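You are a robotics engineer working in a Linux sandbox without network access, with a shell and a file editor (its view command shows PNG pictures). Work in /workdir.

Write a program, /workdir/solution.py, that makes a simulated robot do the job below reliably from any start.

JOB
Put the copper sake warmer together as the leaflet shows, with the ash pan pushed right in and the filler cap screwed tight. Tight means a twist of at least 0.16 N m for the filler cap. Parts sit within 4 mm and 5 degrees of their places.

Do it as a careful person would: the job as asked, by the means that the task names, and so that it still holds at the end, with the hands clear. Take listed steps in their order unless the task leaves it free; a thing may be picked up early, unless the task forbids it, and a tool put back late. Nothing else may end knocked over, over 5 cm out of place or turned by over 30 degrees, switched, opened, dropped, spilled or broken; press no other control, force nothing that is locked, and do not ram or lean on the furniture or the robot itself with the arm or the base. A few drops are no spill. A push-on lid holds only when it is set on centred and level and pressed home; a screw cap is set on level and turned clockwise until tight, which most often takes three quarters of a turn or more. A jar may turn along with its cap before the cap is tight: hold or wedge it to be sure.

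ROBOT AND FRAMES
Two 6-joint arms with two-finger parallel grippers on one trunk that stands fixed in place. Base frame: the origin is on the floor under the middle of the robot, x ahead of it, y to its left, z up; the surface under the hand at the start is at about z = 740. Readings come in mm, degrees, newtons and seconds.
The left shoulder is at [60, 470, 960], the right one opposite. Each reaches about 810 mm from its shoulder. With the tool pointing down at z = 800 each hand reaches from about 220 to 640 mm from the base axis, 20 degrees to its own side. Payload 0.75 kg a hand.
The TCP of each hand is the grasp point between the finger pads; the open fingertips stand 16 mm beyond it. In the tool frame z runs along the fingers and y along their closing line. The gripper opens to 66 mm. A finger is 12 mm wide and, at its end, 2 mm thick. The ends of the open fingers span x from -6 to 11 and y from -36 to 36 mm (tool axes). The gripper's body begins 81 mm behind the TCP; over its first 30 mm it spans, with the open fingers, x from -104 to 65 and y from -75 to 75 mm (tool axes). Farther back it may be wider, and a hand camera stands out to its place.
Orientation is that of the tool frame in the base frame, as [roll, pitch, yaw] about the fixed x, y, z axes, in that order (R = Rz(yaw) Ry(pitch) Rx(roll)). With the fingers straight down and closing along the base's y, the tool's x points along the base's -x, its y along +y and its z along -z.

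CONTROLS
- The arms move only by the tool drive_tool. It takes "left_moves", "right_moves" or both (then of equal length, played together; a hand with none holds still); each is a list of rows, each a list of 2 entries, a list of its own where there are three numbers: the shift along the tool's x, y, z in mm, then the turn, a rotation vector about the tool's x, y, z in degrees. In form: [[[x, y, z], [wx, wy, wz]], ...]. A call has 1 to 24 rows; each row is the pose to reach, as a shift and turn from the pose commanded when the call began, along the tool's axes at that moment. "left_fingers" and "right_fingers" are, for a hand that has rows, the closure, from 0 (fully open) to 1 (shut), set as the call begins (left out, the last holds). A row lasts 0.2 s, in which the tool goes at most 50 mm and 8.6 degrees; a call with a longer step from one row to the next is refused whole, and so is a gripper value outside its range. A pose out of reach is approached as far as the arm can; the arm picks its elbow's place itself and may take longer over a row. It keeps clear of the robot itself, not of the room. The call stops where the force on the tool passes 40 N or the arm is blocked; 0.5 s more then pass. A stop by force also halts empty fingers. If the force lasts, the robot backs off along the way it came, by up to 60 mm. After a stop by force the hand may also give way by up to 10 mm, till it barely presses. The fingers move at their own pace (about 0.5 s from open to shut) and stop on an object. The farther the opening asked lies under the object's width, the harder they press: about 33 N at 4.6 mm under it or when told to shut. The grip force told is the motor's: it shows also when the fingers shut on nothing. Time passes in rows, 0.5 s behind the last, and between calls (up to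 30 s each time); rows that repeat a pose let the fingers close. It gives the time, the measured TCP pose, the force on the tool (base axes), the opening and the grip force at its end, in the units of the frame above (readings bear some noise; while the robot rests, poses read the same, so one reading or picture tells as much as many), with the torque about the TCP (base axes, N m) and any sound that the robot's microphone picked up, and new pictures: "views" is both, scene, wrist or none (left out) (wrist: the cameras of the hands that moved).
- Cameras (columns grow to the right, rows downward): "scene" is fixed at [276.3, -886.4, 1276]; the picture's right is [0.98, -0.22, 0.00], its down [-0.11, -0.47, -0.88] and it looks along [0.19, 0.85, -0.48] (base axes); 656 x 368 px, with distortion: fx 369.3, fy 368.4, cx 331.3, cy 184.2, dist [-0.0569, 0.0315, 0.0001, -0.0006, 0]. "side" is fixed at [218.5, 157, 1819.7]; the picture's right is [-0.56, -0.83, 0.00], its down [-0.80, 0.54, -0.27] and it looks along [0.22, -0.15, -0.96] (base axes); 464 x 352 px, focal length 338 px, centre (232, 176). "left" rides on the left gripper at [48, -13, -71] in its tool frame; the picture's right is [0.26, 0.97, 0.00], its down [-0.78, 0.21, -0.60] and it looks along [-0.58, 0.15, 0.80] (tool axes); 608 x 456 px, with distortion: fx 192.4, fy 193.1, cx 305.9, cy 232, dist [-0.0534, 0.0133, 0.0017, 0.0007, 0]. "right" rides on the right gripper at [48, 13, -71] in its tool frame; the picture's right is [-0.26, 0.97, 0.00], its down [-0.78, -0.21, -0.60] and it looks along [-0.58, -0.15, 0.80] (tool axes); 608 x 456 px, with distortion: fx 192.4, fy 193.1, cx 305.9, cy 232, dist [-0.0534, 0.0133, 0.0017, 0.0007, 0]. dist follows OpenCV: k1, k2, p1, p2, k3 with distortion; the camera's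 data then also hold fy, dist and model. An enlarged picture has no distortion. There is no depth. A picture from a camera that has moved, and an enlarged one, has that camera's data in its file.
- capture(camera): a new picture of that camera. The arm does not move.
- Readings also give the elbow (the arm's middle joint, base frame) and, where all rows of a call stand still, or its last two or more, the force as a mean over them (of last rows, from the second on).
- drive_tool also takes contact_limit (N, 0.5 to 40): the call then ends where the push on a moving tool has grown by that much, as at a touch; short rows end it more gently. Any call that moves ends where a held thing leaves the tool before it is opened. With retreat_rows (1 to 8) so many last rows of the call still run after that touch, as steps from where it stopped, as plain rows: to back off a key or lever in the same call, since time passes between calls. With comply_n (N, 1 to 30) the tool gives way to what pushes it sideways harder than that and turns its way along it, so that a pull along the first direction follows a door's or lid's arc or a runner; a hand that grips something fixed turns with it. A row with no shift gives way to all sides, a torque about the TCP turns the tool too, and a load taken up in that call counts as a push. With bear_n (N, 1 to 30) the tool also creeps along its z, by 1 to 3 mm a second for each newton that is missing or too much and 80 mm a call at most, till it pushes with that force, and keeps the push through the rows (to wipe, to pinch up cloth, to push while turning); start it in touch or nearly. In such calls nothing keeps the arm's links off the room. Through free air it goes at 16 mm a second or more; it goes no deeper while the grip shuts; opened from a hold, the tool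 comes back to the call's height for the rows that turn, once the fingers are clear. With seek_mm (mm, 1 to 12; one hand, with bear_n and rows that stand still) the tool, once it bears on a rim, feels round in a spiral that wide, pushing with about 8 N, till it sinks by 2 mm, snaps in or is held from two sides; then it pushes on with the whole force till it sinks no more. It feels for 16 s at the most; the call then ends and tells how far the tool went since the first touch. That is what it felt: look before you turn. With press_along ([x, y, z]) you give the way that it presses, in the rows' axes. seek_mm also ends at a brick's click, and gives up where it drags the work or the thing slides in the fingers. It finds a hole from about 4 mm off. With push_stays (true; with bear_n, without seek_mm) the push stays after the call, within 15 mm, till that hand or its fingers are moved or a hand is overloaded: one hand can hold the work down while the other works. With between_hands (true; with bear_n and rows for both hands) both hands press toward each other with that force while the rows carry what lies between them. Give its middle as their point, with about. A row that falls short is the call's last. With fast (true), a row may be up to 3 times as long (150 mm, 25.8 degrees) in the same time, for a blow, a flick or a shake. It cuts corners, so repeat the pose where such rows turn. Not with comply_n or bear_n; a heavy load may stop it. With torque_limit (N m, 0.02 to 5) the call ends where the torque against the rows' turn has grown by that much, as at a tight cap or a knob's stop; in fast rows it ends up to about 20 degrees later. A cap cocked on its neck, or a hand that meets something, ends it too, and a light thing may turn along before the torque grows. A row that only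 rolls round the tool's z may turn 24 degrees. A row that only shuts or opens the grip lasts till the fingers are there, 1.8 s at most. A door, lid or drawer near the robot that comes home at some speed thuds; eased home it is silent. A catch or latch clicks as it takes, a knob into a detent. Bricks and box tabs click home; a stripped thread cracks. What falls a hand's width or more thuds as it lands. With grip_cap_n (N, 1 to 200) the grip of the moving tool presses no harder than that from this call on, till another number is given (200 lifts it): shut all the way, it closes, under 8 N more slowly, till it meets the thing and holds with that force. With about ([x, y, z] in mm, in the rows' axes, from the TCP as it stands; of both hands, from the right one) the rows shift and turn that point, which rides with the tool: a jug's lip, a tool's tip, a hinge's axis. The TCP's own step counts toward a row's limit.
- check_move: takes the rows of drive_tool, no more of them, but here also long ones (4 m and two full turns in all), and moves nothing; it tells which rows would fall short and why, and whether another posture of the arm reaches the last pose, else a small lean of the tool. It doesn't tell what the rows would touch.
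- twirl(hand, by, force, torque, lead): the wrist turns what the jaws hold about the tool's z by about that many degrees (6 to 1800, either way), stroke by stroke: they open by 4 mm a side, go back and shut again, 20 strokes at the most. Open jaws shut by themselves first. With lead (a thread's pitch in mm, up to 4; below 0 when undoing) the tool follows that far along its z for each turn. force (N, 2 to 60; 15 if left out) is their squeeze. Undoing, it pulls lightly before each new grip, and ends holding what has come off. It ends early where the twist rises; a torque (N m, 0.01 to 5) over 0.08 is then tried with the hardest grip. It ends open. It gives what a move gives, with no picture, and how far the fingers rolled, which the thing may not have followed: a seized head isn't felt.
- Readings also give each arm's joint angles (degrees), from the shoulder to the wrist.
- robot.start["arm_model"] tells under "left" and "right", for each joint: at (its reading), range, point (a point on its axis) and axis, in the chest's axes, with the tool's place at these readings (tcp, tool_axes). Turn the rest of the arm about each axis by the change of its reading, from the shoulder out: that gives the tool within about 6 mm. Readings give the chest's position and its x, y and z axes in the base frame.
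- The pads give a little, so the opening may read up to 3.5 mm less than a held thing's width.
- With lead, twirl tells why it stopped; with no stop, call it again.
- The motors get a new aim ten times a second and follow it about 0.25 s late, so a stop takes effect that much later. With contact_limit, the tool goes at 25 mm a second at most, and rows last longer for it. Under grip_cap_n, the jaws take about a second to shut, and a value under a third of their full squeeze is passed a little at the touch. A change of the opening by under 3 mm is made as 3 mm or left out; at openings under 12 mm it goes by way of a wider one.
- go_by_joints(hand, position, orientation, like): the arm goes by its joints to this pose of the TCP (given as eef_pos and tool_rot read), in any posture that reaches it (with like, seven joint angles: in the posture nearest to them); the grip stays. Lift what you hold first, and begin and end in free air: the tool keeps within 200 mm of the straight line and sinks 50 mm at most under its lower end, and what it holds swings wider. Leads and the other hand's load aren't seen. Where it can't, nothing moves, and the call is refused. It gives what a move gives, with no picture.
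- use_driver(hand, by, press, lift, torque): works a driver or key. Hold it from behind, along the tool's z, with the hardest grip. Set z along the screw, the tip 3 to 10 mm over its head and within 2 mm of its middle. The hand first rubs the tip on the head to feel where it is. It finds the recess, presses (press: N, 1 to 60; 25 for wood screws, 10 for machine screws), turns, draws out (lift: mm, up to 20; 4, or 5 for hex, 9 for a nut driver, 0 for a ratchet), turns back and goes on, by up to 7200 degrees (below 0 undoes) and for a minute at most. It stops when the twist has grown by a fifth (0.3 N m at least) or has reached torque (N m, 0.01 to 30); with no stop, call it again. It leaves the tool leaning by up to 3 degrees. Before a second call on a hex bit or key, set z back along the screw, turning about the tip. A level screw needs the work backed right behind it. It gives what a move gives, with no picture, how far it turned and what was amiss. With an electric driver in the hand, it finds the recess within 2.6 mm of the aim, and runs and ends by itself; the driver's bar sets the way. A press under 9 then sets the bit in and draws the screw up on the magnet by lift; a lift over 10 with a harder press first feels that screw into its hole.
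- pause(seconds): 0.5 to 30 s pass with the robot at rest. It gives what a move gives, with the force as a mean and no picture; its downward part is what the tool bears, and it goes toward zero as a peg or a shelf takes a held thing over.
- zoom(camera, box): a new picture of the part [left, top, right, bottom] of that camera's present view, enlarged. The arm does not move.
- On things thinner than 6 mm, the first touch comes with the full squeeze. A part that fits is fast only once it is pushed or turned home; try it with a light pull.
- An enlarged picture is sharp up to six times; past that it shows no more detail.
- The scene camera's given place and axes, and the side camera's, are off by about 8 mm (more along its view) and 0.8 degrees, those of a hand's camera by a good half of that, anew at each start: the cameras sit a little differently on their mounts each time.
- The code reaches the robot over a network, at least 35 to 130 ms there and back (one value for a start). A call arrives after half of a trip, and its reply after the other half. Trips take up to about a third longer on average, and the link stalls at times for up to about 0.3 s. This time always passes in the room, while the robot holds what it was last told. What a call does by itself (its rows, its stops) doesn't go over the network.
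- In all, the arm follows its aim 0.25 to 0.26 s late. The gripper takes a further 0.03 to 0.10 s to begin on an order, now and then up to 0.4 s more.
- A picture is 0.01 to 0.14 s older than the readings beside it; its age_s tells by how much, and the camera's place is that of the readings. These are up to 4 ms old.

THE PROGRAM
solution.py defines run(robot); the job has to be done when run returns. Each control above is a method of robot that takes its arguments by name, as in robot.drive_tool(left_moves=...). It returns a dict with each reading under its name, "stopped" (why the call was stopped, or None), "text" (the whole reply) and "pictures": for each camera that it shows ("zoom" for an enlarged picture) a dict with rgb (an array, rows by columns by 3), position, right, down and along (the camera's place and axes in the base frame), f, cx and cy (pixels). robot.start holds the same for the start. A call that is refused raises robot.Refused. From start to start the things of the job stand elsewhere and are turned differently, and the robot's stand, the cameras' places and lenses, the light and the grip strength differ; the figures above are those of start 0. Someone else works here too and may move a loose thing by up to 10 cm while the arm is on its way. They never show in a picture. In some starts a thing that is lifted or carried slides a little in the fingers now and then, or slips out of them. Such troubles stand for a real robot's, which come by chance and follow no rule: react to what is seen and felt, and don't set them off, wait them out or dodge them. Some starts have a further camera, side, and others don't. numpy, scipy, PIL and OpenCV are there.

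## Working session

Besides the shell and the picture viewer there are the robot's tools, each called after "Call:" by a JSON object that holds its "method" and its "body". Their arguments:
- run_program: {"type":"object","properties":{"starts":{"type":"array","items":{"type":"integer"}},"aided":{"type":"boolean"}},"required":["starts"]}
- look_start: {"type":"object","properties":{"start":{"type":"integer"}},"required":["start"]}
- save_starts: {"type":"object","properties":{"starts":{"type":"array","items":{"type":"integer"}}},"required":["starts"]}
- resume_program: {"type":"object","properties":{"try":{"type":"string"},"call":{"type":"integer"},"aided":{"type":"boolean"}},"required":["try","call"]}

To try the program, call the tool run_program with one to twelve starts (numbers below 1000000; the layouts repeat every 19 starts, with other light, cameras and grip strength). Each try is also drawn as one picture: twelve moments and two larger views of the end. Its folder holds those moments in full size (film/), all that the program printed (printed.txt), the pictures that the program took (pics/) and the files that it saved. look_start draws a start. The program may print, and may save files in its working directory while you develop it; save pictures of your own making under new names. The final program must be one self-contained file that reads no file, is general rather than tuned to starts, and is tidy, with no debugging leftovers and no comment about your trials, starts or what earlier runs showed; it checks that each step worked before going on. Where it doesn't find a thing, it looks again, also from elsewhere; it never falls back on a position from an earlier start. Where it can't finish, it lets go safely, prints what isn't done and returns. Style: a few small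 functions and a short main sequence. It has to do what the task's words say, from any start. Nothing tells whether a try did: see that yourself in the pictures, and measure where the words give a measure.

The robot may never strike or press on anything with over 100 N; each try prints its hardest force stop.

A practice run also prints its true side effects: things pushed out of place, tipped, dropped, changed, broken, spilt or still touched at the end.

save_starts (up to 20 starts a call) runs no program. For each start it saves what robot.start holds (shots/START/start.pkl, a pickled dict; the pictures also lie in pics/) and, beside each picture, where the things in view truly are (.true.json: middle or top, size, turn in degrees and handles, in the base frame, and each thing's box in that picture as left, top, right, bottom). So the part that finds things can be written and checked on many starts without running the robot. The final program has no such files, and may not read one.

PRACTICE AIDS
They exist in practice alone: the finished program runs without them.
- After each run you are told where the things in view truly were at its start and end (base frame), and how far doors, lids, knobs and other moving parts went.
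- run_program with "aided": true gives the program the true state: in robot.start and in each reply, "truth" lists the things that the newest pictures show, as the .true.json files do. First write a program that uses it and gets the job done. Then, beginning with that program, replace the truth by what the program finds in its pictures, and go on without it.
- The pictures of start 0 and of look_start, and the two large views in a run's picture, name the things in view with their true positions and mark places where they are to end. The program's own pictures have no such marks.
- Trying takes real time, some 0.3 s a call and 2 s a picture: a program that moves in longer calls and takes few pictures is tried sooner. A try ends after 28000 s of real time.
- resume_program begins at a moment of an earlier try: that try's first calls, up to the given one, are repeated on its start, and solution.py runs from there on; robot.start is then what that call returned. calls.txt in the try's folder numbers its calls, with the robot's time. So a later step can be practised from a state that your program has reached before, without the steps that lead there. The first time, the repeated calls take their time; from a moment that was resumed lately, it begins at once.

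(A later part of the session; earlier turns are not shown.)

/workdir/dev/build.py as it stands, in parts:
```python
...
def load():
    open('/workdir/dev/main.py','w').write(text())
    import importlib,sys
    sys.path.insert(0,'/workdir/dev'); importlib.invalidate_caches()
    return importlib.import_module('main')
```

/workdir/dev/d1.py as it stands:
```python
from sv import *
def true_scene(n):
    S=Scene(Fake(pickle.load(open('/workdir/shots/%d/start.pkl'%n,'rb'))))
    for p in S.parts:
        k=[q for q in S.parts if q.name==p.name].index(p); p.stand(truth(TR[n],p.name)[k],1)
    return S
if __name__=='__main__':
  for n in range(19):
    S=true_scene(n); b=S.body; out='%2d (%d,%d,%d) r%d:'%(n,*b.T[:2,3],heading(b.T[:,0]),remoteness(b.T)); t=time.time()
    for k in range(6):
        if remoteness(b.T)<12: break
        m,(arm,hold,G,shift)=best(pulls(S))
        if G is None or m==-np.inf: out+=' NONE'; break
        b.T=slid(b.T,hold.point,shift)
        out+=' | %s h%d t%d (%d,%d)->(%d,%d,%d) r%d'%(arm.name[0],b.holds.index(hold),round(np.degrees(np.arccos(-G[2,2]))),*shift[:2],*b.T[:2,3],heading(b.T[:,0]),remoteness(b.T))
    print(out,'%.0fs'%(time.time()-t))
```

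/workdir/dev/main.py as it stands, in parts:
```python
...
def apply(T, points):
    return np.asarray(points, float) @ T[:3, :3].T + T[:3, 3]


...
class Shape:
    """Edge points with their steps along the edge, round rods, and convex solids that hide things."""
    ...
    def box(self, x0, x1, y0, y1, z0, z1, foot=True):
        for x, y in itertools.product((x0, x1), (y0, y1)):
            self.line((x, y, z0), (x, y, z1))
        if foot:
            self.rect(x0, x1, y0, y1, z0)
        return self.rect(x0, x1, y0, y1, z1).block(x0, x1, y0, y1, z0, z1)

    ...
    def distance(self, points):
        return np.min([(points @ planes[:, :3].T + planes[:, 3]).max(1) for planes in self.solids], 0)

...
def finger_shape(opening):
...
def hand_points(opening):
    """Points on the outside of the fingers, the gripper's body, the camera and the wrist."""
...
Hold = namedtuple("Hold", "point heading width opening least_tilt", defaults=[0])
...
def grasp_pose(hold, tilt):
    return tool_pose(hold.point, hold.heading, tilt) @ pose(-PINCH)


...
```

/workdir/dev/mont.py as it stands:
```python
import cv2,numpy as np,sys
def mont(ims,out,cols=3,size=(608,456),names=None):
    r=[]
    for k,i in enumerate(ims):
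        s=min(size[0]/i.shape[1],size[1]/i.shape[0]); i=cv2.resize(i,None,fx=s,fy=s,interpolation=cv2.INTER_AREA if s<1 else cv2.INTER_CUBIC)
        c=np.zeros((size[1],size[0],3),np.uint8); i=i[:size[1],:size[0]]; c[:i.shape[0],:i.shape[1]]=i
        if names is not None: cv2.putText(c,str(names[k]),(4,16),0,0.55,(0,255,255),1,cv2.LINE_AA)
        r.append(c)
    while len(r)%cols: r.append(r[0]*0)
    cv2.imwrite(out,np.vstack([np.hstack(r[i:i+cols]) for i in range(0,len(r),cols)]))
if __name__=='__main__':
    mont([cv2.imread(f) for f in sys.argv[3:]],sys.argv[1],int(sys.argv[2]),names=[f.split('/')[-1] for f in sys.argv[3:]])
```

```bash
cd /workdir && cat src/g_hands.py src/h_body.py
```

```text
# ---------------------------------------------------------------- handling

PINCH = np.array([2.2, 0, 11])
STAND = (186, 855)  # x and z of the front edge of the robot's stand, with a margin


def grasp_pose(hold, tilt):
    return tool_pose(hold.point, hold.heading, tilt) @ pose(-PINCH)


def comfort(scene, arm, T, opening, part, hover):
    """How well the hand can stand at T, and hover off it; minus infinity out of reach or against something."""
    back = T @ pose(-35 * UP)
    slack = min(arm.slack(T), arm.slack(back), arm.slack(pose(hover) @ T)) - 8
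    bend, askew = arm.posture(T)
    if slack < 0 or bend < 0.17 or askew > 150:
        return -np.inf
    points = np.vstack([apply(place, hand_points(opening)) for place in (T, back)])
    robot = [np.maximum(*(points[:, ::2] - STAND).T), norm((points - arm.shoulder)[:, :2], axis=1) - 140]
    others = [other.shape.distance(apply(inv(other.world), points)) for other in scene.known() if other is not part]
    room = np.min([points[:, 2] - TABLE] + robot + others, 0)
    tilt = np.degrees(np.arccos(-T[2, 2].clip(-1, 1)))
    strain = np.exp(-room.clip(0) / 5).sum() + 3 * np.exp(-slack / 20) + askew / 60 + abs(tilt - 15) / 30
    return -strain - 3 * np.exp(-bend / 0.15) if room.min() > 0 else -np.inf


def grasps(part, tilts):
    return [(hold, grasp_pose(hold, tilt)) for hold in part.holds for tilt in tilts if tilt >= hold.least_tilt]


def choose_grasp(scene, arm, part, goals, hover, tilts):
    """The grasp that suits both where the part stands and one of the goals."""
    def options():
        for hold, G in grasps(part, tilts):
            here, grasp = best((comfort(scene, arm, part.world @ turn @ G, hold.opening, part, 45 * UP), turn @ G)
                               for turn in part.turns)
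            yield here + max(comfort(scene, arm, goal @ G, hold.opening, part, hover) for goal in goals), (hold, grasp)
    return best(options())


def astray(thing, T, way=UP):
    """How far the corners of a thing lie from their places at T, mainly across the way."""
    miss = apply(T, thing.shape.corners[:16]) - apply(thing.world, thing.shape.corners[:16])
    return norm(miss - 0.7 * np.outer(miss @ way, way), axis=1).max()


def bring(thing, T, within=np.inf, way=UP, tries=4, speed=60):
    """Moves what an arm carries to T, and corrects till the readings agree."""
    for _ in range(tries):
        thing.carrier.move(T @ inv(thing.T), speed)
        if astray(thing, T, way) < within:
            return


def take(scene, arm, part, hold, grasp):
    """Closes the fingers on a part, looking at it on the way there."""
    arm.grip(hold.opening)
    above = (TOP if part is scene.body else part.height) - hold.point[2]
    before = grasp @ pose(-UP * min(36, (above + 13) / -grasp[2, 2]))
    arm.travel(raised(part.world @ before, 40), SAFE)
    scene.look(arm, part, np.vstack([part.corners, around(arm.world[:3, 3], 30)]), 2, 0.5)
    for _ in range(3):
        bring(arm.fingers, part.world @ before)
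        scene.look(arm, part, around(apply(part.world @ grasp, PINCH), 45), 0.3, 0.45)
        if astray(arm.fingers, part.world @ before, arm.world[:3, 2]) < 3:
            break
    bring(arm.fingers, part.world @ grasp, 1.5, tries=3, speed=40)
    arm.grip(0)
    if not -4.2 < arm.opening - hold.width < 4:
        raise Setback(f"the fingers missed the {part.name}")


def let_go(arm, opening):
    arm.move(arm.world)
    arm.grip(opening)
    arm.move(arm.within_reach(raised(arm.world @ pose(-35 * UP), 10)), 60)


def seize(scene, arm, part, goals, hover, tilts):
    ease, (part.hold, grasp) = choose_grasp(scene, arm, part, goals, hover, tilts)
    if ease == -np.inf:
        raise Setback(f"the {part.name} is out of reach")
    scene.clear_for(arm)
    take(scene, arm, part, part.hold, grasp)
    if part.carrier is None:
        part.origin = part.world
    part.put(part.world, (1.5, 1.5, 1.5, 2, 2, 0.01), arm)


def pick_up(scene, arm, part, goals, hover, tilts):
    seize(scene, arm, part, goals, hover, tilts)
    arm.move(arm.within_reach(raised(arm.world, 60)), 60)
    scene.look(arm, part, part.corners)


def carry(scene, part, goals, hover):
    """Brings a held part to hover off the goal that suits its arm best, and gives that goal."""
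    arm = part.carrier
    scene.clear_for(arm)
    _, goal = best((comfort(scene, arm, goal @ inv(part.T), part.hold.opening, part, hover), goal) for goal in goals)
    tallest = max(other.corners[:, 2].max() for other in scene.known() if other is not part)
    arm.travel(pose(hover) @ goal @ inv(part.T), tallest + part.hold.point[2] + 30)
    return goal


def handy(scene, part, T):
    """Whether the arm that is to fit the part can well take it at T."""
    return any(comfort(scene, part.arm, T @ turn @ G, hold.opening, part, 45 * UP) > -8
               for hold, G in grasps(part, part.tilts) for turn in part.turns)


def free_spots(scene, part, lane):
    """Places outside the lane within easy reach of the arm that is to fit the part, each with its turns."""
    others = [lane] + [other.corners for other in scene.known() if other is not part]
    free = [(x, y, TABLE) for x in range(280, 600, 20) for y in range(-560, 561, 20)
            if 340 < norm((x, y) - part.arm.shoulder[:2]) < 520
            and min(outside(points, (x, y)) for points in others) > part.radius + 30]
    for spot in sorted(free, key=lambda spot: norm(spot - part.world[:3, 3]))[:60:4]:
        goals = [pose(spot, UP * yaw) for yaw in range(0, 360, 15)]
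        goals = [goal for goal in goals if not part.period or handy(scene, part, goal)]
        if goals:
            yield goals


def put_down(scene, part, goals):
    arm, goal = part.carrier, carry(scene, part, goals, 25 * UP)
    scene.look(arm, part, part.corners)
    bring(part, goal, speed=40)
    part.stand(part.world, 2)
    let_go(arm, part.hold.opening)
    scene.look(arm, part, around(goal[:3, 3], part.radius + 20))


def set_aside(scene, part, lane):
    """Moves a part to a free spot outside the lane, if a hand can take it."""
    for goals in free_spots(scene, part, lane):
        ease, arm = best((choose_grasp(scene, arm, part, goals, 25 * UP, STEEP_TILTS)[0], arm) for arm in scene.arms)
        if ease > -np.inf:
            pick_up(scene, arm, part, goals, 25 * UP, STEEP_TILTS)
            return put_down(scene, part, goals)


def pan_lane(T):
    """The body at T with the room that the ash pan needs before it."""
    return apply(T, [(-125, 70, 0), (180, 70, 0), (180, -70, 0), (-35, -230, 0), (-125, -230, 0)])


def fetch(scene, part, host, place, hover):
    """Brings a part to hover off its place in the host, by way of a nearer spot if no grasp suits both ends."""
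    goals = [host.world @ place @ turn for turn in part.turns]
    if part.carrier is not part.arm:
        free_hands(scene)
        if choose_grasp(scene, part.arm, part, goals, hover, part.tilts)[0] == -np.inf and not part.foot:
            set_aside(scene, part, pan_lane(scene.body.world))
        pick_up(scene, part.arm, part, goals, hover, part.tilts)
    return inv(host.world) @ carry(scene, part, [host.world @ place @ turn for turn in part.turns], hover)


def free_hands(scene):
    """Stands whatever the hands hold back where it was taken from."""
    for part in [arm.load for arm in scene.arms if arm.load]:
        put_down(scene, part, [part.origin])


# ---------------------------------------------------------------- drawing the body within reach

def workplace(T):
    """The nearest pose of the body at which both arms reach all its openings."""
    return pose((np.clip(T[0, 3], 462, 475), np.clip(T[1, 3], 3, 28), TABLE), UP * np.clip(heading(T[:, 0]), -118, -108))


def remoteness(T):
    ends = [(-125, 0, 0), (125, 0, 0)]
    return norm(apply(T, ends) - apply(workplace(T), ends), axis=1).mean()


def slid(T, point, shift):
    """Where the body comes to when one of its points is pulled straight by shift."""
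    for _ in range(5):
        lever = T[:3, :3] @ point * [1, 1, 0]
        turn = np.degrees(np.cross(lever, shift / 5) / (135 ** 2 + lever @ lever))
        T = pose(T[:3, 3] + lever + shift / 5, turn) @ pose(-T[:3, 3] - lever) @ T
    return T


def swept(body, hold, shift):
    """The table that a pull and the ash pan after it need."""
    way = [apply(slid(body.world, hold.point, shift * share), body.shape.corners) for share in (0, 0.5, 1)]
    return np.vstack(way + [pan_lane(workplace(body.world))])


def in_the_way(scene, lane):
    """The loose parts in a lane. The wide, low ones need more room for the hand that is to take them."""
    return [part for part in scene.parts[1:] if part.carrier is None and not part.foot
            and outside(lane, part.corners) < (45 if part in (scene.pan, scene.cover) else 12)]


def pulls(scene):
    """Ways to take the body by a wall and pull it, each with its merit."""
    body = scene.body
    for arm, hold, share, aside in itertools.product(scene.arms, body.holds, (1.1, 1, 0.7, 0.4), (-30, 0, 30)):
        shift = share * (apply(workplace(body.world), hold.point) - apply(body.world, hold.point)) + [0, aside, 0]
        end = slid(body.world, hold.point, shift)
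        ease, grasp = best((sum(comfort(scene, arm, T @ G, hold.opening, body, 35 * UP) for T in (body.world, end)), G)
                           for G in (grasp_pose(hold, tilt) for tilt in TILTS))
        clutter = sum(part.height for part in in_the_way(scene, swept(body, hold, shift)))
        yield 3 * ease - remoteness(end) - 0.2 * clutter, (arm, hold, grasp, shift)


def pull(scene, arm, hold, grasp, shift):
    """Pulls the body by a wall, with a lift that keeps it from tipping."""
    body = scene.body
    scene.clear_for(arm)
    take(scene, arm, body, hold, grasp)
    start = body.world
    for share in (0.5, 1):
        end = slid(start, hold.point, shift * share)
        arm.move(end @ grasp, 50, force=6.5 * unit(shift) + 7 * UP)
    body.stand(pose(arm.world[:3, 3] - (end @ grasp)[:3, 3]) @ end, 10)
    let_go(arm, hold.opening)
    arm.travel(tool_pose(apply(body.world, (0, -70, 280)), -30 * np.sign(arm.shoulder[1]), 15), SAFE)
    scene.look(arm, body, body.corners, enough=0.55)


def draw_near(scene, within):
    """Clears the table before the body and pulls the body there, as its openings lie beyond the arms' reach."""
    for _ in range(5):
        merit, choice = best(pulls(scene)) if remoteness(scene.body.world) > within else (-np.inf, None)
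        if merit == -np.inf:
            return
        free_hands(scene)
        arm, hold, grasp, shift = choice
        lane = swept(scene.body, hold, shift)
        for part in in_the_way(scene, lane):
            set_aside(scene, part, lane)
        pull(scene, arm, hold, grasp, shift)
```

```bash
cd /workdir && cat src/i_job.py; cat dev/sol.sh dev/sum.sh dev/hooks.py dev/tr.sh dev/tc.sh dev/ed.py dev/build.py
```

```text
# ---------------------------------------------------------------- the leaflet's steps

TIGHT = 0.16


def nose(part, way):
    """The part's foremost corners along the way; of a round part, their middle."""
    ahead = part.shape.corners @ way
    corners = part.shape.corners[ahead > ahead.max() - 1.5]
    return corners if part.period else corners.mean(0, keepdims=True)


def shortfall(part, host, goal, way):
    """How far the nose of a part lies beside its goal in the host, and how far short of it."""
    miss = apply(goal, nose(part, way)) - apply(inv(host.world) @ part.world, nose(part, way))
    return norm(miss - np.outer(miss @ way, way), axis=1).max(), (miss @ way).mean()


def watch(scene, part, host, goal, eyes, doubt):
    for eye in eyes:
        scene.look(eye, part, apply(host.world @ goal, part.shape.corners), doubt, host=host)


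def line_up(scene, part, host, mouth, way, eyes, within):
    """Steps a held part up to the pose mouth of its host, looking before each step."""
    for step in range(10):
        watch(scene, part, host, mouth, eyes, 0.15)
        beside, short = shortfall(part, host, mouth, way)
        if beside < within + 0.06 * step and short < 5:
            return
        bring(part, host.world @ pose(-max(2.5, short * 0.4) * way) @ mouth, speed=30)


def push(part, goal, force, speed=20):
    part.carrier.move(goal @ inv(part.T), speed, force)


def enter(scene, part, host, mouth, way, eyes, within, lead=(0, 0, 0), force=2.5):
    """Gets the nose of a held part into its opening from beside it by lead, and tries again if it meets the rim."""
    for attempt in range(8):
        aside = lead + np.cross(way, RANDOM.normal(0, 0.25 * min(attempt, 3), 3))
        line_up(scene, part, host, pose(aside) @ mouth, way, eyes, within)
        push(part, host.world @ pose(4 * way) @ mouth, host.world[:3, :3] @ (force * way), 8)
        watch(scene, part, host, mouth, eyes[:1], 0.7)
        if shortfall(part, host, mouth, way)[1] < -3.5:
            return
        bring(part, host.world @ pose(aside - 5 * way) @ mouth, speed=30)
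        part.loosen(0.7)
    raise Setback(f"the {part.name} does not go in")


def leave(scene, part, host, place):
    """Lets go of a part and sees that it sits at its place."""
    part.put(host.world @ place, (1, 1, 4, 1, 1, 0.01), host)
    part.shape = part.seated
    let_go(part.arm, part.hold.opening)
    scene.look(part.arm, part, np.vstack([around(point, 25) for point in part.corners]), 0.3, host=host)
    miss = gap(place, part.T)
    if norm(miss[:3]) > 3.5 or norm(miss[3:]) > 4:
        raise Setback(f"the {part.name} does not sit in its place")


def seat(scene, part, host, place, depth, aside=(0, 0, 0)):
    """Lowers a part by depth into its place in the host. A part that hides its host is first held aside."""
    place = fetch(scene, part, host, place, host.world[:3, :3] @ (aside + (depth + 25) * UP))
    scene.look(part.arm, part, np.vstack([part.corners, host.corners]), host=host)
    enter(scene, part, host, raised(place, depth), -UP, [part.arm], 0.9)
    push(part, host.world @ raised(place, -2), -UP, 30)
    leave(scene, part, host, place)


def shove(scene, pan, body, place, way, helper):
    """Pushes the tight pan home in steps, harder while it lags, as the other hand holds the body down."""
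    hold, held, ahead, force = body.holds[2], inv(pan.T), body.world[:3, :3] @ way, 6
    take(scene, helper, body, hold, grasp_pose(hold, 30))
    left = shortfall(pan, body, place, way)[1]
    for _ in range(20):
        aim = max(left - (6 if left > 88 or left < 12 else min(15, left - 5)), -1.5)
        helper.move(helper.world, force=-min(8 + force, 24) * UP - 0.3 * force * ahead)
        pan.carrier.move(body.world @ pose(-aim * way) @ place @ held, 20, force * ahead)
        scene.look(helper, pan, np.vstack([pan.corners, apply(body.world, [(-20, 30, TOP), (-125, -70, TOP)])]), 0.5, host=body)
        left = shortfall(pan, body, place, way)[1]
        force = np.clip(force + 0.6 * (left - aim), 0, 25)
        if left < 0.5 or (left < 2 and force == 25):
            return
    raise Setback("the ash pan sticks")


def slide_in(scene):
    """Sets the ash pan into its slot under the eye of the other hand, and pushes it home."""
    pan, body, arm, helper = scene.pan, scene.body, scene.left, scene.right
    place, way = pose((FIRE_HOLE, -47.4, 12.6)), np.array([0.0, 1, 0])
    if pan.carrier is body:
        seize(scene, arm, pan, [body.world @ place], 0 * UP, pan.tilts)
    else:
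        fetch(scene, pan, body, place, body.world[:3, :3] @ (-120 * way + 60 * UP))
    try:
        if shortfall(pan, body, place, way)[1] > 100:
            helper.grip(66)
            helper.travel(tool_pose(apply(body.world, (35, -130, 120)), heading(body.world[:, 0]) + 160, 30), SAFE)
            scene.look(helper, body, apply(body.world, around((FIRE_HOLE, -70, 40), 70)))
            bring(pan, body.world @ pose(-112 * way) @ place)
            enter(scene, pan, body, pose(-100 * way - 0.4 * UP) @ place, way, [helper, arm], 1.3, force=1.5)
        shove(scene, pan, body, place, way, helper)
    except Setback as setback:
        if shortfall(pan, body, place, way)[1] > 88:
            bring(pan, body.world @ pose(-115 * way) @ place, speed=30)
            raise
        pan.put(pan.world, (1, 5, 1, 1, 1, 1), body)
        raise Setback(setback) from None
    arm.move(arm.world)
    let_go(helper, 30)
    leave(scene, pan, body, place)


def stand_thermometer(scene):
    """Finds the red arc on the dial, which is to face the beakers, and stands the thermometer in the cover."""
    part, arm = scene.thermometer, scene.left
    if not arm.load:
        scene.clear_for(arm)
        arm.travel(tool_pose(part.world[:3, 3] + (-40, 0, 190), 0, 25), SAFE)
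    view = scene.look(arm, part, part.corners, 2)
    ring = Shape(0.3).ring(11.3, 84).edges[:, :3]
    tone = sample(view.tone, view.pixels(apply(inv(arm.camera.world) @ part.world, ring))[None])[0]
    red = tone[:, 0] - tone[:, 1]
    part.T = part.T @ pose(turn=UP * (heading(ring[red > (red.max() + np.median(red)) / 2].mean(0)) - 78))
    seat(scene, part, scene.cover, pose((*PROBE_HOLE, -60)), 70)


def tighten(arm):
    """Turns on in small steps, till the twist is well over what counts as tight or the fingers slip."""
    twists = [0]
    while max(twists) < 2 * TIGHT and len(twists) <= 12:
        twists.append(arm.spin(4)[arm.name + "_wrist_torque"][2])
    return max(twists) > 1.5 * TIGHT


def screw_on(scene):
    """Sets the cap on the neck and turns it stroke by stroke till it is tight."""
    cap, body, arm, place = scene.cap, scene.body, scene.right, pose((NECK, 0, 127.5))
    if cap.carrier is body:
        seize(scene, arm, cap, [cap.world], 0 * UP, cap.tilts)
    else:
        place = fetch(scene, cap, body, place, 36 * UP)
        enter(scene, cap, body, raised(place, 10.7), -UP, [arm], 0.7)
        push(cap, body.world @ raised(place, 2), -2 * UP)
    cap.put(cap.world, (0.5, 0.5, 1, 0.5, 0.5, 0.01), body)
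    for _ in range(9):
        tight = arm.spin(115 - arm.wrist, torque_limit=0.12)["stopped"] and tighten(arm)
        arm.grip(cap.hold.opening)
        if tight:
            arm.spin(-arm.wrist, 23)
            return leave(scene, cap, body, place)
        arm.spin(-145 - arm.wrist, 23)
        scene.look(arm, cap, around(cap.world[:3, 3], 35), 0.5, host=body)
        bring(arm.fingers, tool_pose(apply(cap.world, 22 * UP), heading(arm.world[:, 1]) - 90, 0), 1.2, tries=3)
        arm.grip(0)
    raise Setback("the filler cap does not come tight")


def recover(scene, setback):
    """Draws back the empty hands, finds again what has gone missing, and keeps the body within reach."""
    if isinstance(setback, Missing):
        setback.part.stand(setback.part.world, 20)
        setback.part.found = False
    for arm in scene.arms:
        if abs(arm.roll) > 160:
            arm.unwind()
        if not arm.load and arm.world[2, 3] < SAFE - 20:
            let_go(arm, min(66, max(arm.opening + 16, 50)))
        if not arm.load and abs(arm.wrist) > 120:
            arm.spin(-arm.wrist, 23)
    for part in scene.parts:
        if not part.found:
            scene.search(part)
    if scene.cover.carrier is not scene.body:
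        draw_near(scene, 45)


def steps(scene):
    body, cover = scene.body, scene.cover
    yield "finding the parts", scene.survey
    yield "the body", partial(draw_near, scene, 12)
    yield "the ash pan", partial(slide_in, scene)
    yield "the fire pot", partial(seat, scene, scene.pot, body, pose((FIRE_HOLE, 0, 66)), 60)
    yield "the briquette", partial(seat, scene, scene.briquette, scene.pot, pose(46 * UP), 30)
    yield "the grill", partial(seat, scene, scene.grill, body, pose((FIRE_HOLE, 0, 110)), 16)
    yield "the bath cover", partial(seat, scene, cover, body, pose((BATH, 0, 119)), 7, (20, 40, 10))
    for beaker, well in zip(scene.beakers, WELLS):
        yield "a beaker", partial(seat, scene, beaker, cover, pose((*well, -75.5)), 85.5)
    for lid, beaker in zip(scene.lids, scene.beakers):
        yield "a beaker lid", partial(seat, scene, lid, beaker, pose(109 * UP), 7)
    yield "the thermometer", partial(stand_thermometer, scene)
    yield "the filler cap", partial(screw_on, scene)


def persist(scene, step, tries=5):
    """Tries a step till it has worked. Gives the last setback if it never does."""
    setback = None
    for _ in range(tries):
        try:
            if setback:
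                recover(scene, setback)
            step()
            return None
        except (Setback, scene.robot.Refused) as trouble:
            setback = trouble
    return setback


def withdraw(scene):
    free_hands(scene)
    scene.clear_for(None)


def run(robot):
    scene = Scene(robot)
    job = list(steps(scene))
    for done, (_, step) in enumerate(job):
        setback = persist(scene, step)
        if setback:
            print(f"Stopped, as {setback}. Not done:", ", ".join(name for name, _ in job[done:]))
            break
    persist(scene, partial(withdraw, scene), 2)
#!/bin/bash
# sol.sh CKRUN FIRST LAST TRIES  |  sol.sh - LAST TRIES     (ck_k is saved before step k; 0 survey 1 body 2 pan 3 pot 4 briq 5 grill 6 cover 7,8 beakers 9,10 lids 11 therm 12 cap)
if [ "$1" = "-" ]; then C="go(robot,last=$2,tries=$3)"; else D=$(ls -d /workdir/runs/$1*|head -1); C="go(robot,'$D/ck_$2.pkl',$2,$3,$4)"; grep -h "CHECKPOINT $2\$" $D/trace.txt; fi
printf "import sys; sys.path.insert(0,'/workdir/dev')\nfrom hooks import *\ndef run(robot): $C\n" > /workdir/solution.py
#!/bin/bash
# sum.sh RUNPREFIX : short account of each try
for d in /workdir/runs/$1*; do echo "== $(basename $d)"; sed 's/  */ /g; s/\[ /[/g; s/\. /  /g; s/\.\]/]/g; s/  */ /g; s/ \]/]/g; s/-0 /0 /g' $d/trace.txt | awk '
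/ LEFT /{sub(/LEFT /,""); printf "%s; ",$0; next}
/SETBACK|GAVE UP|SOUND|Error/{print "\n !! " substr($0,1,170); next}
/STOP|SHORT/{s=$0; sub(/miss.*w[0-9]/,"",s); print "\n  ! " substr(s,1,150)}
/ line_up /{lu[$3$4]++}
/ mv l .* f[0-9]/{match($0,/ f[0-9]+/); f=substr($0,RSTART+2,RLENGTH-2)+0; if(pan)pf=f}
/slide_in/{pan=1} /DONE the ash pan/{pan=0}
END{printf "\n pan force %s; entries:",pf; for(k in lu) if(lu[k]>1+(k~/beaker/)) printf " %s=%d",k,lu[k]; print ""}'; done
"""Logging, overlays and checkpoints for practice runs."""
from dbg import *
import re,rec,os,traceback,copy,sys
LOG=open('trace.txt','w'); CASES=open('cases.pkl','wb'); ST={'S':None,'R':None,'view':None,'drawn':[],'base':0}
def say(*a):
    print('#%d'%(ST['R'].n+ST['base']),*a,file=LOG,flush=True)
def flush():
    v=ST['view']
    if v is not None and ST['drawn']:
        os.makedirs('ov',exist_ok=True)
        im=(255*(v.rgb[:,:,::-1]/255.)**.6).astype(np.uint8)
        for px,col in ST['drawn']:
            for u in px: cv2.circle(im,tuple((u*16).round().astype(int)),40 if col==(255,0,255) else 9,col,-1,cv2.LINE_AA,4)
        cv2.imwrite('ov/%03d.jpg'%v.n,im,[1,92])
    ST['view']=None; ST['drawn']=[]
_view=Arm.view
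def view(s,points=None):
    flush(); v=_view(s,points); v.n=ST['R'].n+ST['base']; ST['view']=v
    o=[a for a in ST['S'].arms if a is not s][0]; P=apply(inv(v.T)@o.world,hand_points(o.opening)); P=P[v.contains(P)]
    if len(P): ST['drawn'].append((v.pixels(P),(255,0,255)))
    return v
Arm.view=view
_match=Scene.match; _compare=Scene.compare
def compare(s,v,t,*a):
    r=_compare(s,v,t,*a); ST['last']=r; ST.setdefault('all',[]).append(r[0]); return r
def record(s,v,t,before,sh,ok,note=''):
    if v is ST['view'] and sh is not None:
        key=lambda x:getattr(x,'name',None) or v.arm.opening
        others=[x for x in s.known()+[v.arm.fingers] if x is not t]
        pickle.dump(dict(n=v.n-ST['base'],name=key(t),prior=before,T=inv(v.arm.camera.world)@t.world,ok=ok,share=sh,cam=v.arm.camera.world,carrier=getattr(t.carrier,'name',None),screens=[(key(x),inv(x.world)@v.arm.camera.world) for x in others]),CASES); CASES.flush()
        T=inv(v.arm.camera.world)@t.world; E=visible(v,t.shape,T,s.screens(v.arm,t))
        ST['drawn'].append((v.pixels(apply(T,E[:,:3])),(0,255,0) if ok else (0,0,255)))
        if not ST.get('quiet') and (t is not v.arm.fingers or sh<.5): say('  see',v.arm.name[0],getattr(t,'name','fingers'),note or '%.2f'%sh,'n%d'%len(E),gap(before,T).round(1) if ok else 'NO')
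def match(s,v,t,*a,**k):
    before=inv(v.arm.camera.world)@t.world; ok=_match(s,v,t,*a,**k); record(s,v,t,before,ST['last'][0],ok); return ok
_rec=Scene.recognise
def recognise(s,v,t,*a,**k):
    before=inv(v.arm.camera.world)@t.world; ST['all']=[]; ok=False
    try: r=_rec(s,v,t,*a,**k); ok=True; return r
    finally:
        sh=[x for x in ST['all'] if x is not None]
        if sh: record(s,v,t,before,max(sh),ok,'/'.join('%.2f'%x for x in sh))
        else: say('  see',v.arm.name[0],t.name,'hidden')
Scene.match=match; Scene.compare=compare; Scene.recognise=recognise
_tour=Scene.tour
def tour(s,*a):
    ST['quiet']=True; r=_tour(s,*a); ST['quiet']=False; return r
Scene.tour=tour
_glide=Arm.glide
def glide(s,goal,speed,force):
    w=s.world; x=_glide(s,goal,speed,force); r=ST['R'].last; m=re.search(r'\(row \d+: ([^;(]*)',r['text'])
    if not ST.get('quiet') or m or x: say('  mv',s.name[0],twist(w,goal)[:3].round(0),'miss',twist(goal,s.world).round(1),'F',np.round(r[s.name+'_wrist_force']),'w%.1f'%s.opening,'' if force is None else 'f%.0f'%norm(force),'STOP '+x[-90:] if x else '','SHORT '+m.group(1) if m else '')
    return x
Arm.glide=glide
_grip=Arm.grip
def grip(s,o,*a,**k):
    _grip(s,o,*a,**k); say('  grip',o,'->',s.opening)
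Arm.grip=grip
def traced(name):
    f=getattr(M,name)
    def g(*a,**k):
        say(name,*[x.name for x in a if hasattr(x,'name')],*['tilt%.0f hd%.0f'%(np.degrees(np.arccos(-x[2,2])),heading(x[:3,1])-90) for x in a if name=='take' and isinstance(x,np.ndarray)]); return f(*a,**k)
    setattr(M,name,g)
for n in ('take','set_aside','carry','leave','line_up','seat','draw_near','recover','slide_in','screw_on'):
    if hasattr(M,n): traced(n)
_short=M.shortfall
def shortfall(*a):
    r=_short(*a); say('  off %.1f short %.1f'%r); return r
M.shortfall=shortfall
def save(S,tag):
    R=S.robot; S.robot=None
    for a in S.arms: a.robot=None
    pickle.dump((S,R.n+ST['base']),open('ck_%s.pkl'%tag,'wb')); S.robot=R
    for a in S.arms: a.robot=R
    say('CHECKPOINT',tag)
def begin(robot,ck=None):
    R=ST['R']=rec.Recorder(robot)
    if ck is None: S=Scene(R)
    else:
        S,ST['base']=pickle.load(open(ck,'rb')); S.robot=R
        for a in S.arms: a.robot=R
        F=Scene(rec_fake())
        for a in S.arms:
            a.fingers.shape=finger_shape(a.drawn); a.pressing=getattr(a,'pressing',False); a.wrist=getattr(a,'wrist',0)
            if a.name+'_eef_pos' in robot.start: a.note(robot.start)
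            if not hasattr(a,'mount'):
                st=next(rec.entries(os.path.dirname(ck)+'/log.pkl'))[2]; a.mount=Arm(Fake(st),Belief(),a.name).mount
        for p,q in zip(S.parts,F.parts):
            for k,v in vars(q).items():
                if k not in('belief','carrier','T','span','found','hold','origin') and not isinstance(v,(Thing,Arm)): setattr(p,k,v)
            p.arm=getattr(S,q.arm.name); p.origin=getattr(p,'origin',None)
            if isinstance(p.carrier,Part): p.shape=p.seated
    ST['S']=S; return S
def rec_fake(): return Fake(pickle.load(open('/workdir/shots/0/start.pkl','rb')))
class guard:
    def __enter__(s): return s
    def __exit__(s,t,e,tb):
        flush()
        if t: say(''.join(traceback.format_exception(t,e,tb)[-4:])); print('FAILED',repr(e)[:200])
        return True

_leave=M.leave
def leave(S,part,host,place):
    try: _leave(S,part,host,place)
    finally: say('LEFT',part.name,gap(place,part.T).round(1))
M.leave=leave
_spin=Arm.spin
def spin(s,a,*r,**k):
    x=_spin(s,a,*r,**k); say('  spin %.0f j6 %.1f M %.2f z %.1f w%.1f'%(a,s.wrist,x[s.name+'_wrist_torque'][2],s.reading[2,3],s.opening),(x['stopped'] or '')[:50]); return x
Arm.spin=spin
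_call=Arm.call
def call(s,*a,**k):
    r=_call(s,*a,**k)
    for l in r['text'].split('\n'):
        if 'sound' in l or 'heard' in l: say('SOUND',l)
    return r
Arm.call=call
_recover=M.recover
def recover(S,e):
    say('SETBACK',e); print('#%d'%(ST['R'].n+ST['base']),e); _recover(S,e)
M.recover=recover
def go(robot,ck=None,first=0,last=99,tries=2):
    """ck_k is saved before step k; step 0 is the survey"""
    S=begin(robot,ck)
    with guard():
        for k,(name,step) in enumerate(M.steps(S)):
            if not first<=k<=last: continue
            e=M.persist(S,step,tries)
            if e: say('GAVE UP',name,e); print('GAVE UP',name,'#%d'%(ST['R'].n+ST['base']),e); break
            say('DONE',name); save(S,str(k+1))
        M.persist(S,partial(M.withdraw,S),2)
#!/bin/bash
# tr.sh RUN FROM TO : trace lines of calls FROM..TO
sed 's/  */ /g; s/\[ /[/g; s/\. /  /g; s/\.\]/]/g; s/  */ /g; s/ \]/]/g; s/-0 /0 /g' /workdir/runs/$1*/trace.txt | awk -v a=$2 -v b=$3 '/^#/{n=substr($1,2)+0} n>=a&&n<=b' | cut -c1-${4:-140}
#!/bin/bash
# compact trace
/workdir/dev/tr.sh $1 $2 $3 ${4:-125} | sed 's/ w[0-9.]* *$//; s/ see [lr] / /' | awk '{j=($2=="off"); printf "%s%s", (j?" | ":"\n"), (j? $3" "$5 : $0)}'; echo
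def sub(f,a,b):
    f='/workdir/'+f; s=open(f).read(); assert s.count(a)==1,(f,a,s.count(a)); open(f,'w').write(s.replace(a,b))
def redef(f,name,new):
    """replace a top-level def"""
    import re
    f='/workdir/'+f; s=open(f).read(); m=re.search(r'^def %s\(.*?(?=^\n\n(?:def |class |# -|[A-Z_]+ =)|\Z)'%name,s,re.S|re.M); assert m,name
    tail='\n\n' if m.end()==len(s) else ''
    open(f,'w').write(s[:m.start()]+new.strip('\n')+'\n'+tail+s[m.end():])
import glob
def text(): return ''.join(open(f).read() for f in sorted(glob.glob('/workdir/src/[a-z]_*.py'))).rstrip()+'\n'
def load():
    open('/workdir/dev/main.py','w').write(text())
    import importlib,sys
    sys.path.insert(0,'/workdir/dev'); importlib.invalidate_caches()
    return importlib.import_module('main')
```

```bash
cd /workdir && dev/tc.sh 042_start11 322 375 150; ls runs/042_start11/ov | sed -n '1,400p' | tr '\n' ' ' | cut -c1-1500
```

```text
#322 body 0.85 n126 [0 0.2 0.3 0 0 -0]
#322 fire pot 0.78 n54 [-0.1 0.1 0 0 0.1 0]
#322 briquette 0.86 n79 [0.8 0.1 0.1 -0.1 -0.2 0]
#322 LEFT briquette [0.8 0.1 0.1 -0.1 -0.1 0]
#322 DONE the briquette
#322 CHECKPOINT 5
#322 seat grill body
#322 set_aside grill
#322 take left grill tilt50 hd-195
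#323 grip 24 -> 23.6
#324 mv l [0 0 33] miss [-0.1 0.8 1 0 -0.3 0.2] F [3 -2 -7]
#325 mv l [140 112 -1] miss [0.2 0.5 -0.1 -0.5 0.2 -0.1] F [-10 4 1]
#326 mv l [0 0 -137] miss [-1.1 -1.1 -1.5 -0.2 0 -0] F [0 1 4]
#327 grill 0.78 n418 [0.8 -0.2 0.9 -0.1 -0.2 -0.2]
#328 mv l [2 2 -37] miss [0.9 -3.7 2.6 -0.1 -0.4 -0.5] F [-8 3 5]
#329 grill 0.80 n170 [0.3 -0.4 0.3 -0.1 0 0.2]
#330 mv l [0 5 -3] miss [-0.6 0.6 -2.2 0 0.2 0.2] F [0 0 2]
#331 grill 0.77 n175 [0.1 -0.1 0.1 -0.1 0 0.2]
#332 mv l [23 -18 -22] miss [0.4 0.6 0.3 0.1 0.1 0.1] F [-10 4 7]
#333 grip 0 -> 0.0
#333 SETBACK the fingers missed the grill
#333 recover
#334 mv l [0 0 0] miss [-0.2 -0.3 -0.5 0.1 0.1 -0.3] F [-10 3 6]
#335 grip 50 -> 49.5
#336 mv l [-20 18 32] miss [0.3 -0.3 0.7 -0.5 -0.1 0] F [13 -5 -9]
#336 draw_near
#336 seat grill body
#336 set_aside grill
#336 take left grill tilt50 hd-195
#337 grip 24 -> 24.4
#338 mv l [0 0 164] miss [0.3 0.9 0.7 0.3 -0.1 0] F [2 -1 -6]
#339 mv l [-2 1 -1] miss [-0.5 1.3 -0.7 -0.1 0.1 -0.2] F [17 -6 -1]
#340 mv l [1 -1 -136] miss [0 -1.4 0.6 -0.3 -0.1 0.2] F [1 1 3]
#341 grill 0.26/0.74 n424 [-12.8 3.4 0.7 -0.1 0 17.4]
#342 mv l [19 -27 -40] miss [-8.9 14.1 9 1.2 1.6 -5.2] F [-10 4 6] w24.4 SHORT the arm can't take that pose from this posture
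#343 grill 0.81 n181 [-0.1 -2 -0.2 -0.2 -0.1 0.3]
#344 mv l [10 -12 -10] miss [2.6 1.1 2.1 0.2 -0.3 0.5] F [-5 5 6]
#345 grill 0.78 n183 [-0.2 1.4 1.3 0.1 0 -0.3]
#346 mv l [-2 -1 -2] miss [-2.1 1 -4.4 0.6 0.4 -0.2] F [2 -3 -2]
#347 grill 0.78 n177 [0 -0.1 0.5 0 0 0.1]
#348 mv l [28 -11 -19] miss [-2.4 -2.9 -0.2 0 0.3 -0.5] F [-9 8 6]
#349 mv l [2 3 0] miss [1.6 -0.7 1 0 -0.4 0] F [-4 3 6]
#350 mv l [-2 1 -1] miss [-0.2 0 -1.3 -0.1 0.4 0] F [9 -8 -10]
#351 grip 0 -> 0.0
#351 SETBACK the fingers missed the grill
#351 recover
#352 mv l [0 0 0] miss [0.5 -1 1.7 -0.1 0.1 -0.1] F [-2 1 -4]
#353 grip 50 -> 49.8
#354 mv l [-24 11 33] miss [1.3 3.1 -0.5 0.3 -0.3 0.8] F [10 -9 -10]
#354 draw_near
#354 seat grill body
#354 set_aside grill
#354 take left grill tilt50 hd-195
#355 grip 24 -> 23.8
#356 mv l [0 0 166] miss [-1.9 -1.9 2 -0.2 0 -0.8] F [2 -2 -6]
#357 mv l [0 1 -2] miss [0.6 3.3 -1 0.2 0 0.5] F [1 0 4]
#358 mv l [-1 -3 -136] miss [0 -0.1 0.3 0 0.3 0.2] F [0 0 5]
#359 grill 0.79 n424 [-9 -0.7 1.2 0 0.1 3.7]
#360 mv l [12 -4 -38] miss [1.5 -1.2 1.8 0.2 -0.4 -0.2] F [-6 6 6]
#361 grill 0.73 n176 [0.2 0.5 0.5 0 -0.1 -0.3]
#362 mv l [-1 2 -2] miss [-1.5 -1.4 -1.7 -0.1 0.2 -0.2] F [9 -9 -11]
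#363 grill 0.77 n149 [0 -0.2 0.2 0 0 0.1]
#364 mv l [2 2 1] miss [1.4 0.4 1.6 -0.3 -0.5 0.3] F [-1 1 3]
#365 grill 0.77 n178 [0.2 -0.1 0.1 0 0 0.1]
#366 mv l [25 -9 -26] miss [-0.3 -0.8 -0.9 0 0.4 0] F [-11 8 6]
#367 grip 0 -> 4.6
#368 mv l [0 0 60] miss [-1.3 0.7 -4.6 0.2 0.5 0.1] F [4 -1 -9]
#369 grill 0.63 n130 [-3 1.8 -0.4 0.9 -0.2 1.3]
#369 carry grill
#370 mv l [0 0 122] miss [-1.7 -0.2 0.4 -0.1 0.1 -0.3] F [4 -3 -9]
#371 mv l [-206 144 -0] miss [-0.6 0.5 2.6 -0.4 -0.3 -0.1] F [9 -1 -6]
#372 mv l [1 -1 -157] miss [4.6 -1.5 2.5 -0.4 -0.5 0.1] F [-8 1 4]
#373 grill 0.73 n130 [-0.9 -0.6 -0.6 -0.5 0.2 1.7]
#374 mv l [-2 4 -27] miss [0.3 -1 1.1 0.1 0 -0.1] F [-9 -1 3]
#375 mv l [0 0 0] miss [0.2 0 0 0 -0.1 0.1] F [-8 1 3]
003.jpg 005.jpg 007.jpg 009.jpg 011.jpg 013.jpg 017.jpg 019.jpg 021.jpg 023.jpg 025.jpg 027.jpg 032.jpg 034.jpg 040.jpg 044.jpg 049.jpg 055.jpg 057.jpg 061.jpg 065.jpg 070.jpg 075.jpg 077.jpg 081.jpg 085.jpg 090.jpg 095.jpg 097.jpg 103.jpg 107.jpg 112.jpg 117.jpg 119.jpg 121.jpg 131.jpg 137.jpg 139.jpg 141.jpg 146.jpg 150.jpg 155.jpg 160.jpg 162.jpg 174.jpg 178.jpg 180.jpg 186.jpg 194.jpg 196.jpg 197.jpg 199.jpg 200.jpg 202.jpg 203.jpg 205.jpg 210.jpg 212.jpg 217.jpg 220.jpg 223.jpg 226.jpg 229.jpg 232.jpg 235.jpg 238.jpg 241.jpg 244.jpg 247.jpg 255.jpg 263.jpg 265.jpg 269.jpg 272.jpg 273.jpg 275.jpg 277.jpg 279.jpg 281.jpg 283.jpg 285.jpg 287.jpg 289.jpg 294.jpg 299.jpg 301.jpg 307.jpg 310.jpg 311.jpg 313.jpg 315.jpg 317.jpg 322.jpg 327.jpg 329.jpg 331.jpg 341.jpg 343.jpg 345.jpg 347.jpg 359.jpg 361.jpg 363.jpg 365.jpg 369.jpg 373.jpg 378.jpg 384.jpg 386.jpg 392.jpg 396.jpg 397.jpg 399.jpg 401.jpg 403.jpg 405.jpg 410.jpg 416.jpg 418.jpg 424.jpg 428.jpg 429.jpg 431.jpg 433.jpg 435.jpg 437.jpg 439.jpg 441.jpg 446.jpg 452.jpg 454.jpg 460.jpg 465.jpg 466.jpg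 468.jpg 470.jpg 472.jpg 477.jpg 482.jpg 484.jpg 488.jpg 492.jpg 493.jpg 495.jpg 497.jpg 499.jpg 504.jpg 509.jpg 511.jpg 516.jpg 519.jpg 520.jpg 522.jpg 524.jpg 526.jpg 531.jpg 535.jpg 537.jpg 543.jpg 546.jpg 547.jpg 549.jpg 551.jpg 553.jpg 558.jpg 562.jpg 567.jpg 569.jpg 575.jpg 580.jpg 581.jpg 583.jpg 585.jpg 587.jpg 589.jpg 591.jpg 596.jpg 603.jpg 605.jpg 609.jpg 613.jpg 615.jpg 617.jpg 619.jpg 624.jpg 630.jpg 638.jpg 645.
```

```bash
cd /workdir && python3 dev/mont.py /tmp/m.jpg 2 runs/042_start11/ov/{331,347,365,369}.jpg
```

```text
(no output)
```

View /tmp/m.jpg

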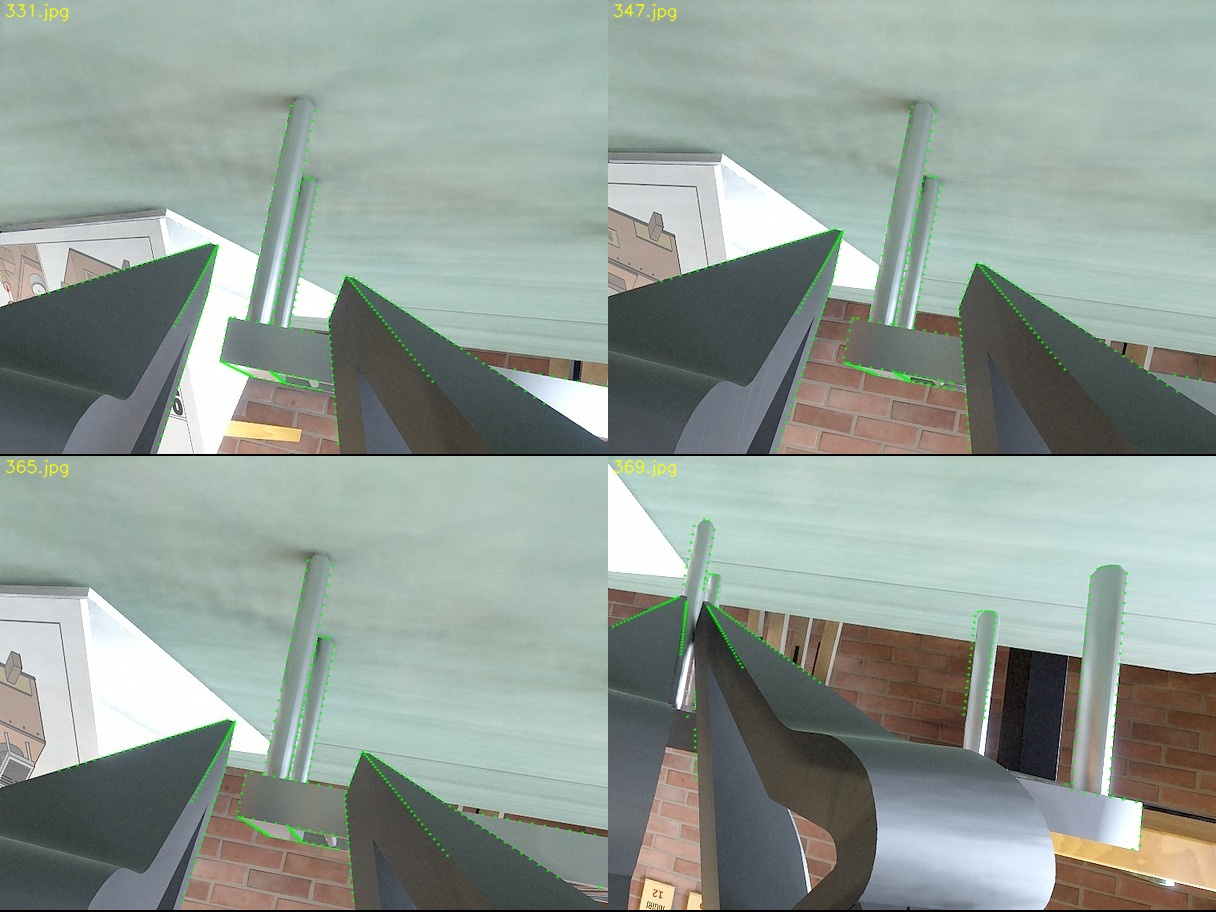

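```bash
cd /workdir/dev && cat > /tmp/leg.py <<'E'
import sys; sys.path.insert(0,'/workdir/dev')
import build; M=build.load(); globals().update(vars(M))
fr=Shape(0.5).box(-27,27,-56,56,54,64).edges[:,:3]
for z,deep in ((31,0),(26,0),(26,3),(22,3),(22,4),(19,3)):
  for tilt in (50,55,60):
    out=[]
    for way in (-15,15,45,75):
        h=-way
        p=np.array([-22,50.1,z])+deep*np.array([np.cos(np.radians(h)),np.sin(np.radians(h)),0])
        G=grasp_pose(Hold(p,h,5.5,24),tilt)
        out.append(min(finger_shape(o).distance(apply(inv(G),fr)).min() for o in (24,15,5)))
    print(z,deep,tilt,np.round(out,1),'table %.0f'%apply(G,hand_points(24))[:,2].min())
E
python3 /tmp/leg.py; cat d2.py | head -60
```

```text
31 0 50 [-2.9  0.8  1.8  1.3] table 24
31 0 55 [-1.1  2.8  2.8  2.3] table 22
31 0 60 [0.8 4.7 3.9 4.2] table 14
26 0 50 [-1.   3.5  3.4  3. ] table 19
26 0 55 [1.1 5.9 4.9 5.3] table 17
26 0 60 [3.3 8.1 7.2 7.6] table 9
26 3 50 [-3.1  1.1  2.   1.6] table 19
26 3 55 [-0.9  3.5  3.3  3. ] table 17
26 3 60 [1.4 5.9 5.  5.4] table 9
22 3 50 [-1.6  3.2  3.3  2.6] table 15
22 3 55 [0.9 5.9 4.9 5.4] table 13
22 3 60 [3.4 8.6 7.7 8.1] table 5
22 4 50 [-2.4  2.3  3.   2.2] table 15
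22 4 55 [0.2 5.1 4.4 4.6] table 13
22 4 60 [2.8 7.8 6.9 7.4] table 5
19 3 50 [-0.6  4.8  4.3  4.3] table 12
19 3 55 [2.2 7.8 6.8 7.2] table 10
19 3 60 [ 5.  10.6  9.7 10.1] table 2
from d1 import *
import sys
def true(n):
    S=true_scene(n)
    for p in S.parts: p.found=True
    return S
def feas(S):
    out=[]
    def seat(scene,part,host,place,depth,aside=(0,0,0)):
        arm,tilts=part.arm,part.tilts
        goals=[host.world@place@t for t in part.turns]
        e,c=choose_grasp(S,arm,part,goals,host.world[:3,:3]@(aside+(depth+25)*UP) if np.isscalar(depth) else depth,tilts)
        if e==-np.inf:
            M.set_aside(S,part,pan_lane(S.body.world)); out.append('ASIDE'); e,c=choose_grasp(S,arm,part,goals,(depth+25)*UP if np.isscalar(depth) else depth,tilts)
        out.append('%s:%s'%(part.name[:2],'NONE' if e==-np.inf else '%.0f/t%.0f%s'%(-e,np.degrees(np.arccos(-c[1][2,2])),'*'*part.holds.index(c[0]))))
        part.put(host.world@place,[1]*6,host)
    M.seat=seat
    M.slide_in=lambda S:seat(S,S.pan,S.body,pose((FIRE_HOLE,-47.4,12.6)),S.body.world[:3,:3]@[0,-125,60])
    def st(S):
        S.thermometer.T=pose(S.thermometer.T[:3,3],UP*-90); seat(S,S.thermometer,S.cover,pose((*PROBE_HOLE,-59.7)),69.7)
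    M.stand_thermometer=st
    M.screw_on=lambda S:seat(S,S.cap,S.body,pose((NECK,0,127)),11)
    for k,(n,f) in enumerate(M.steps(S)):
        if k: f()
    return ' '.join(out)
def fake_moves(S):
    log=[]
    def pick_up(scene,arm,part,goals,hover,tilts=TILTS):
        e,(part.hold,G)=choose_grasp(scene,arm,part,goals,hover,tilts); part.carrier=arm; part.T=inv(G); log.append(arm.name[0]+part.name[:2]+'%d'%round(np.degrees(np.arccos(-G[2,2]))))
    def put_down(scene,part,goals):
        arm=part.carrier
        part.stand(best((comfort(scene, arm, g @ inv(part.T), part.hold.opening, part, 25*UP), g) for g in goals)[1],1)
    def pull(scene,arm,hold,grasp,shift):
        S.body.T=slid(S.body.T,hold.point,shift); log.append('%s%d'%(arm.name[0].upper(),S.body.holds.index(hold)))
    M.pick_up=pick_up; M.put_down=put_down; M.pull=pull
    return log
if __name__=='__main__':
  for n in map(int,sys.argv[1:] or range(19)):
    S=true(n); log=fake_moves(S); t=time.time(); M.draw_near(S,12)
    f=feas(S); print(n,'(%d,%d,%d)'%(*S.body.T[:2,3],heading(S.body.T[:,0])),','.join(log),' '.join(x for x in f.split() if 1))
```

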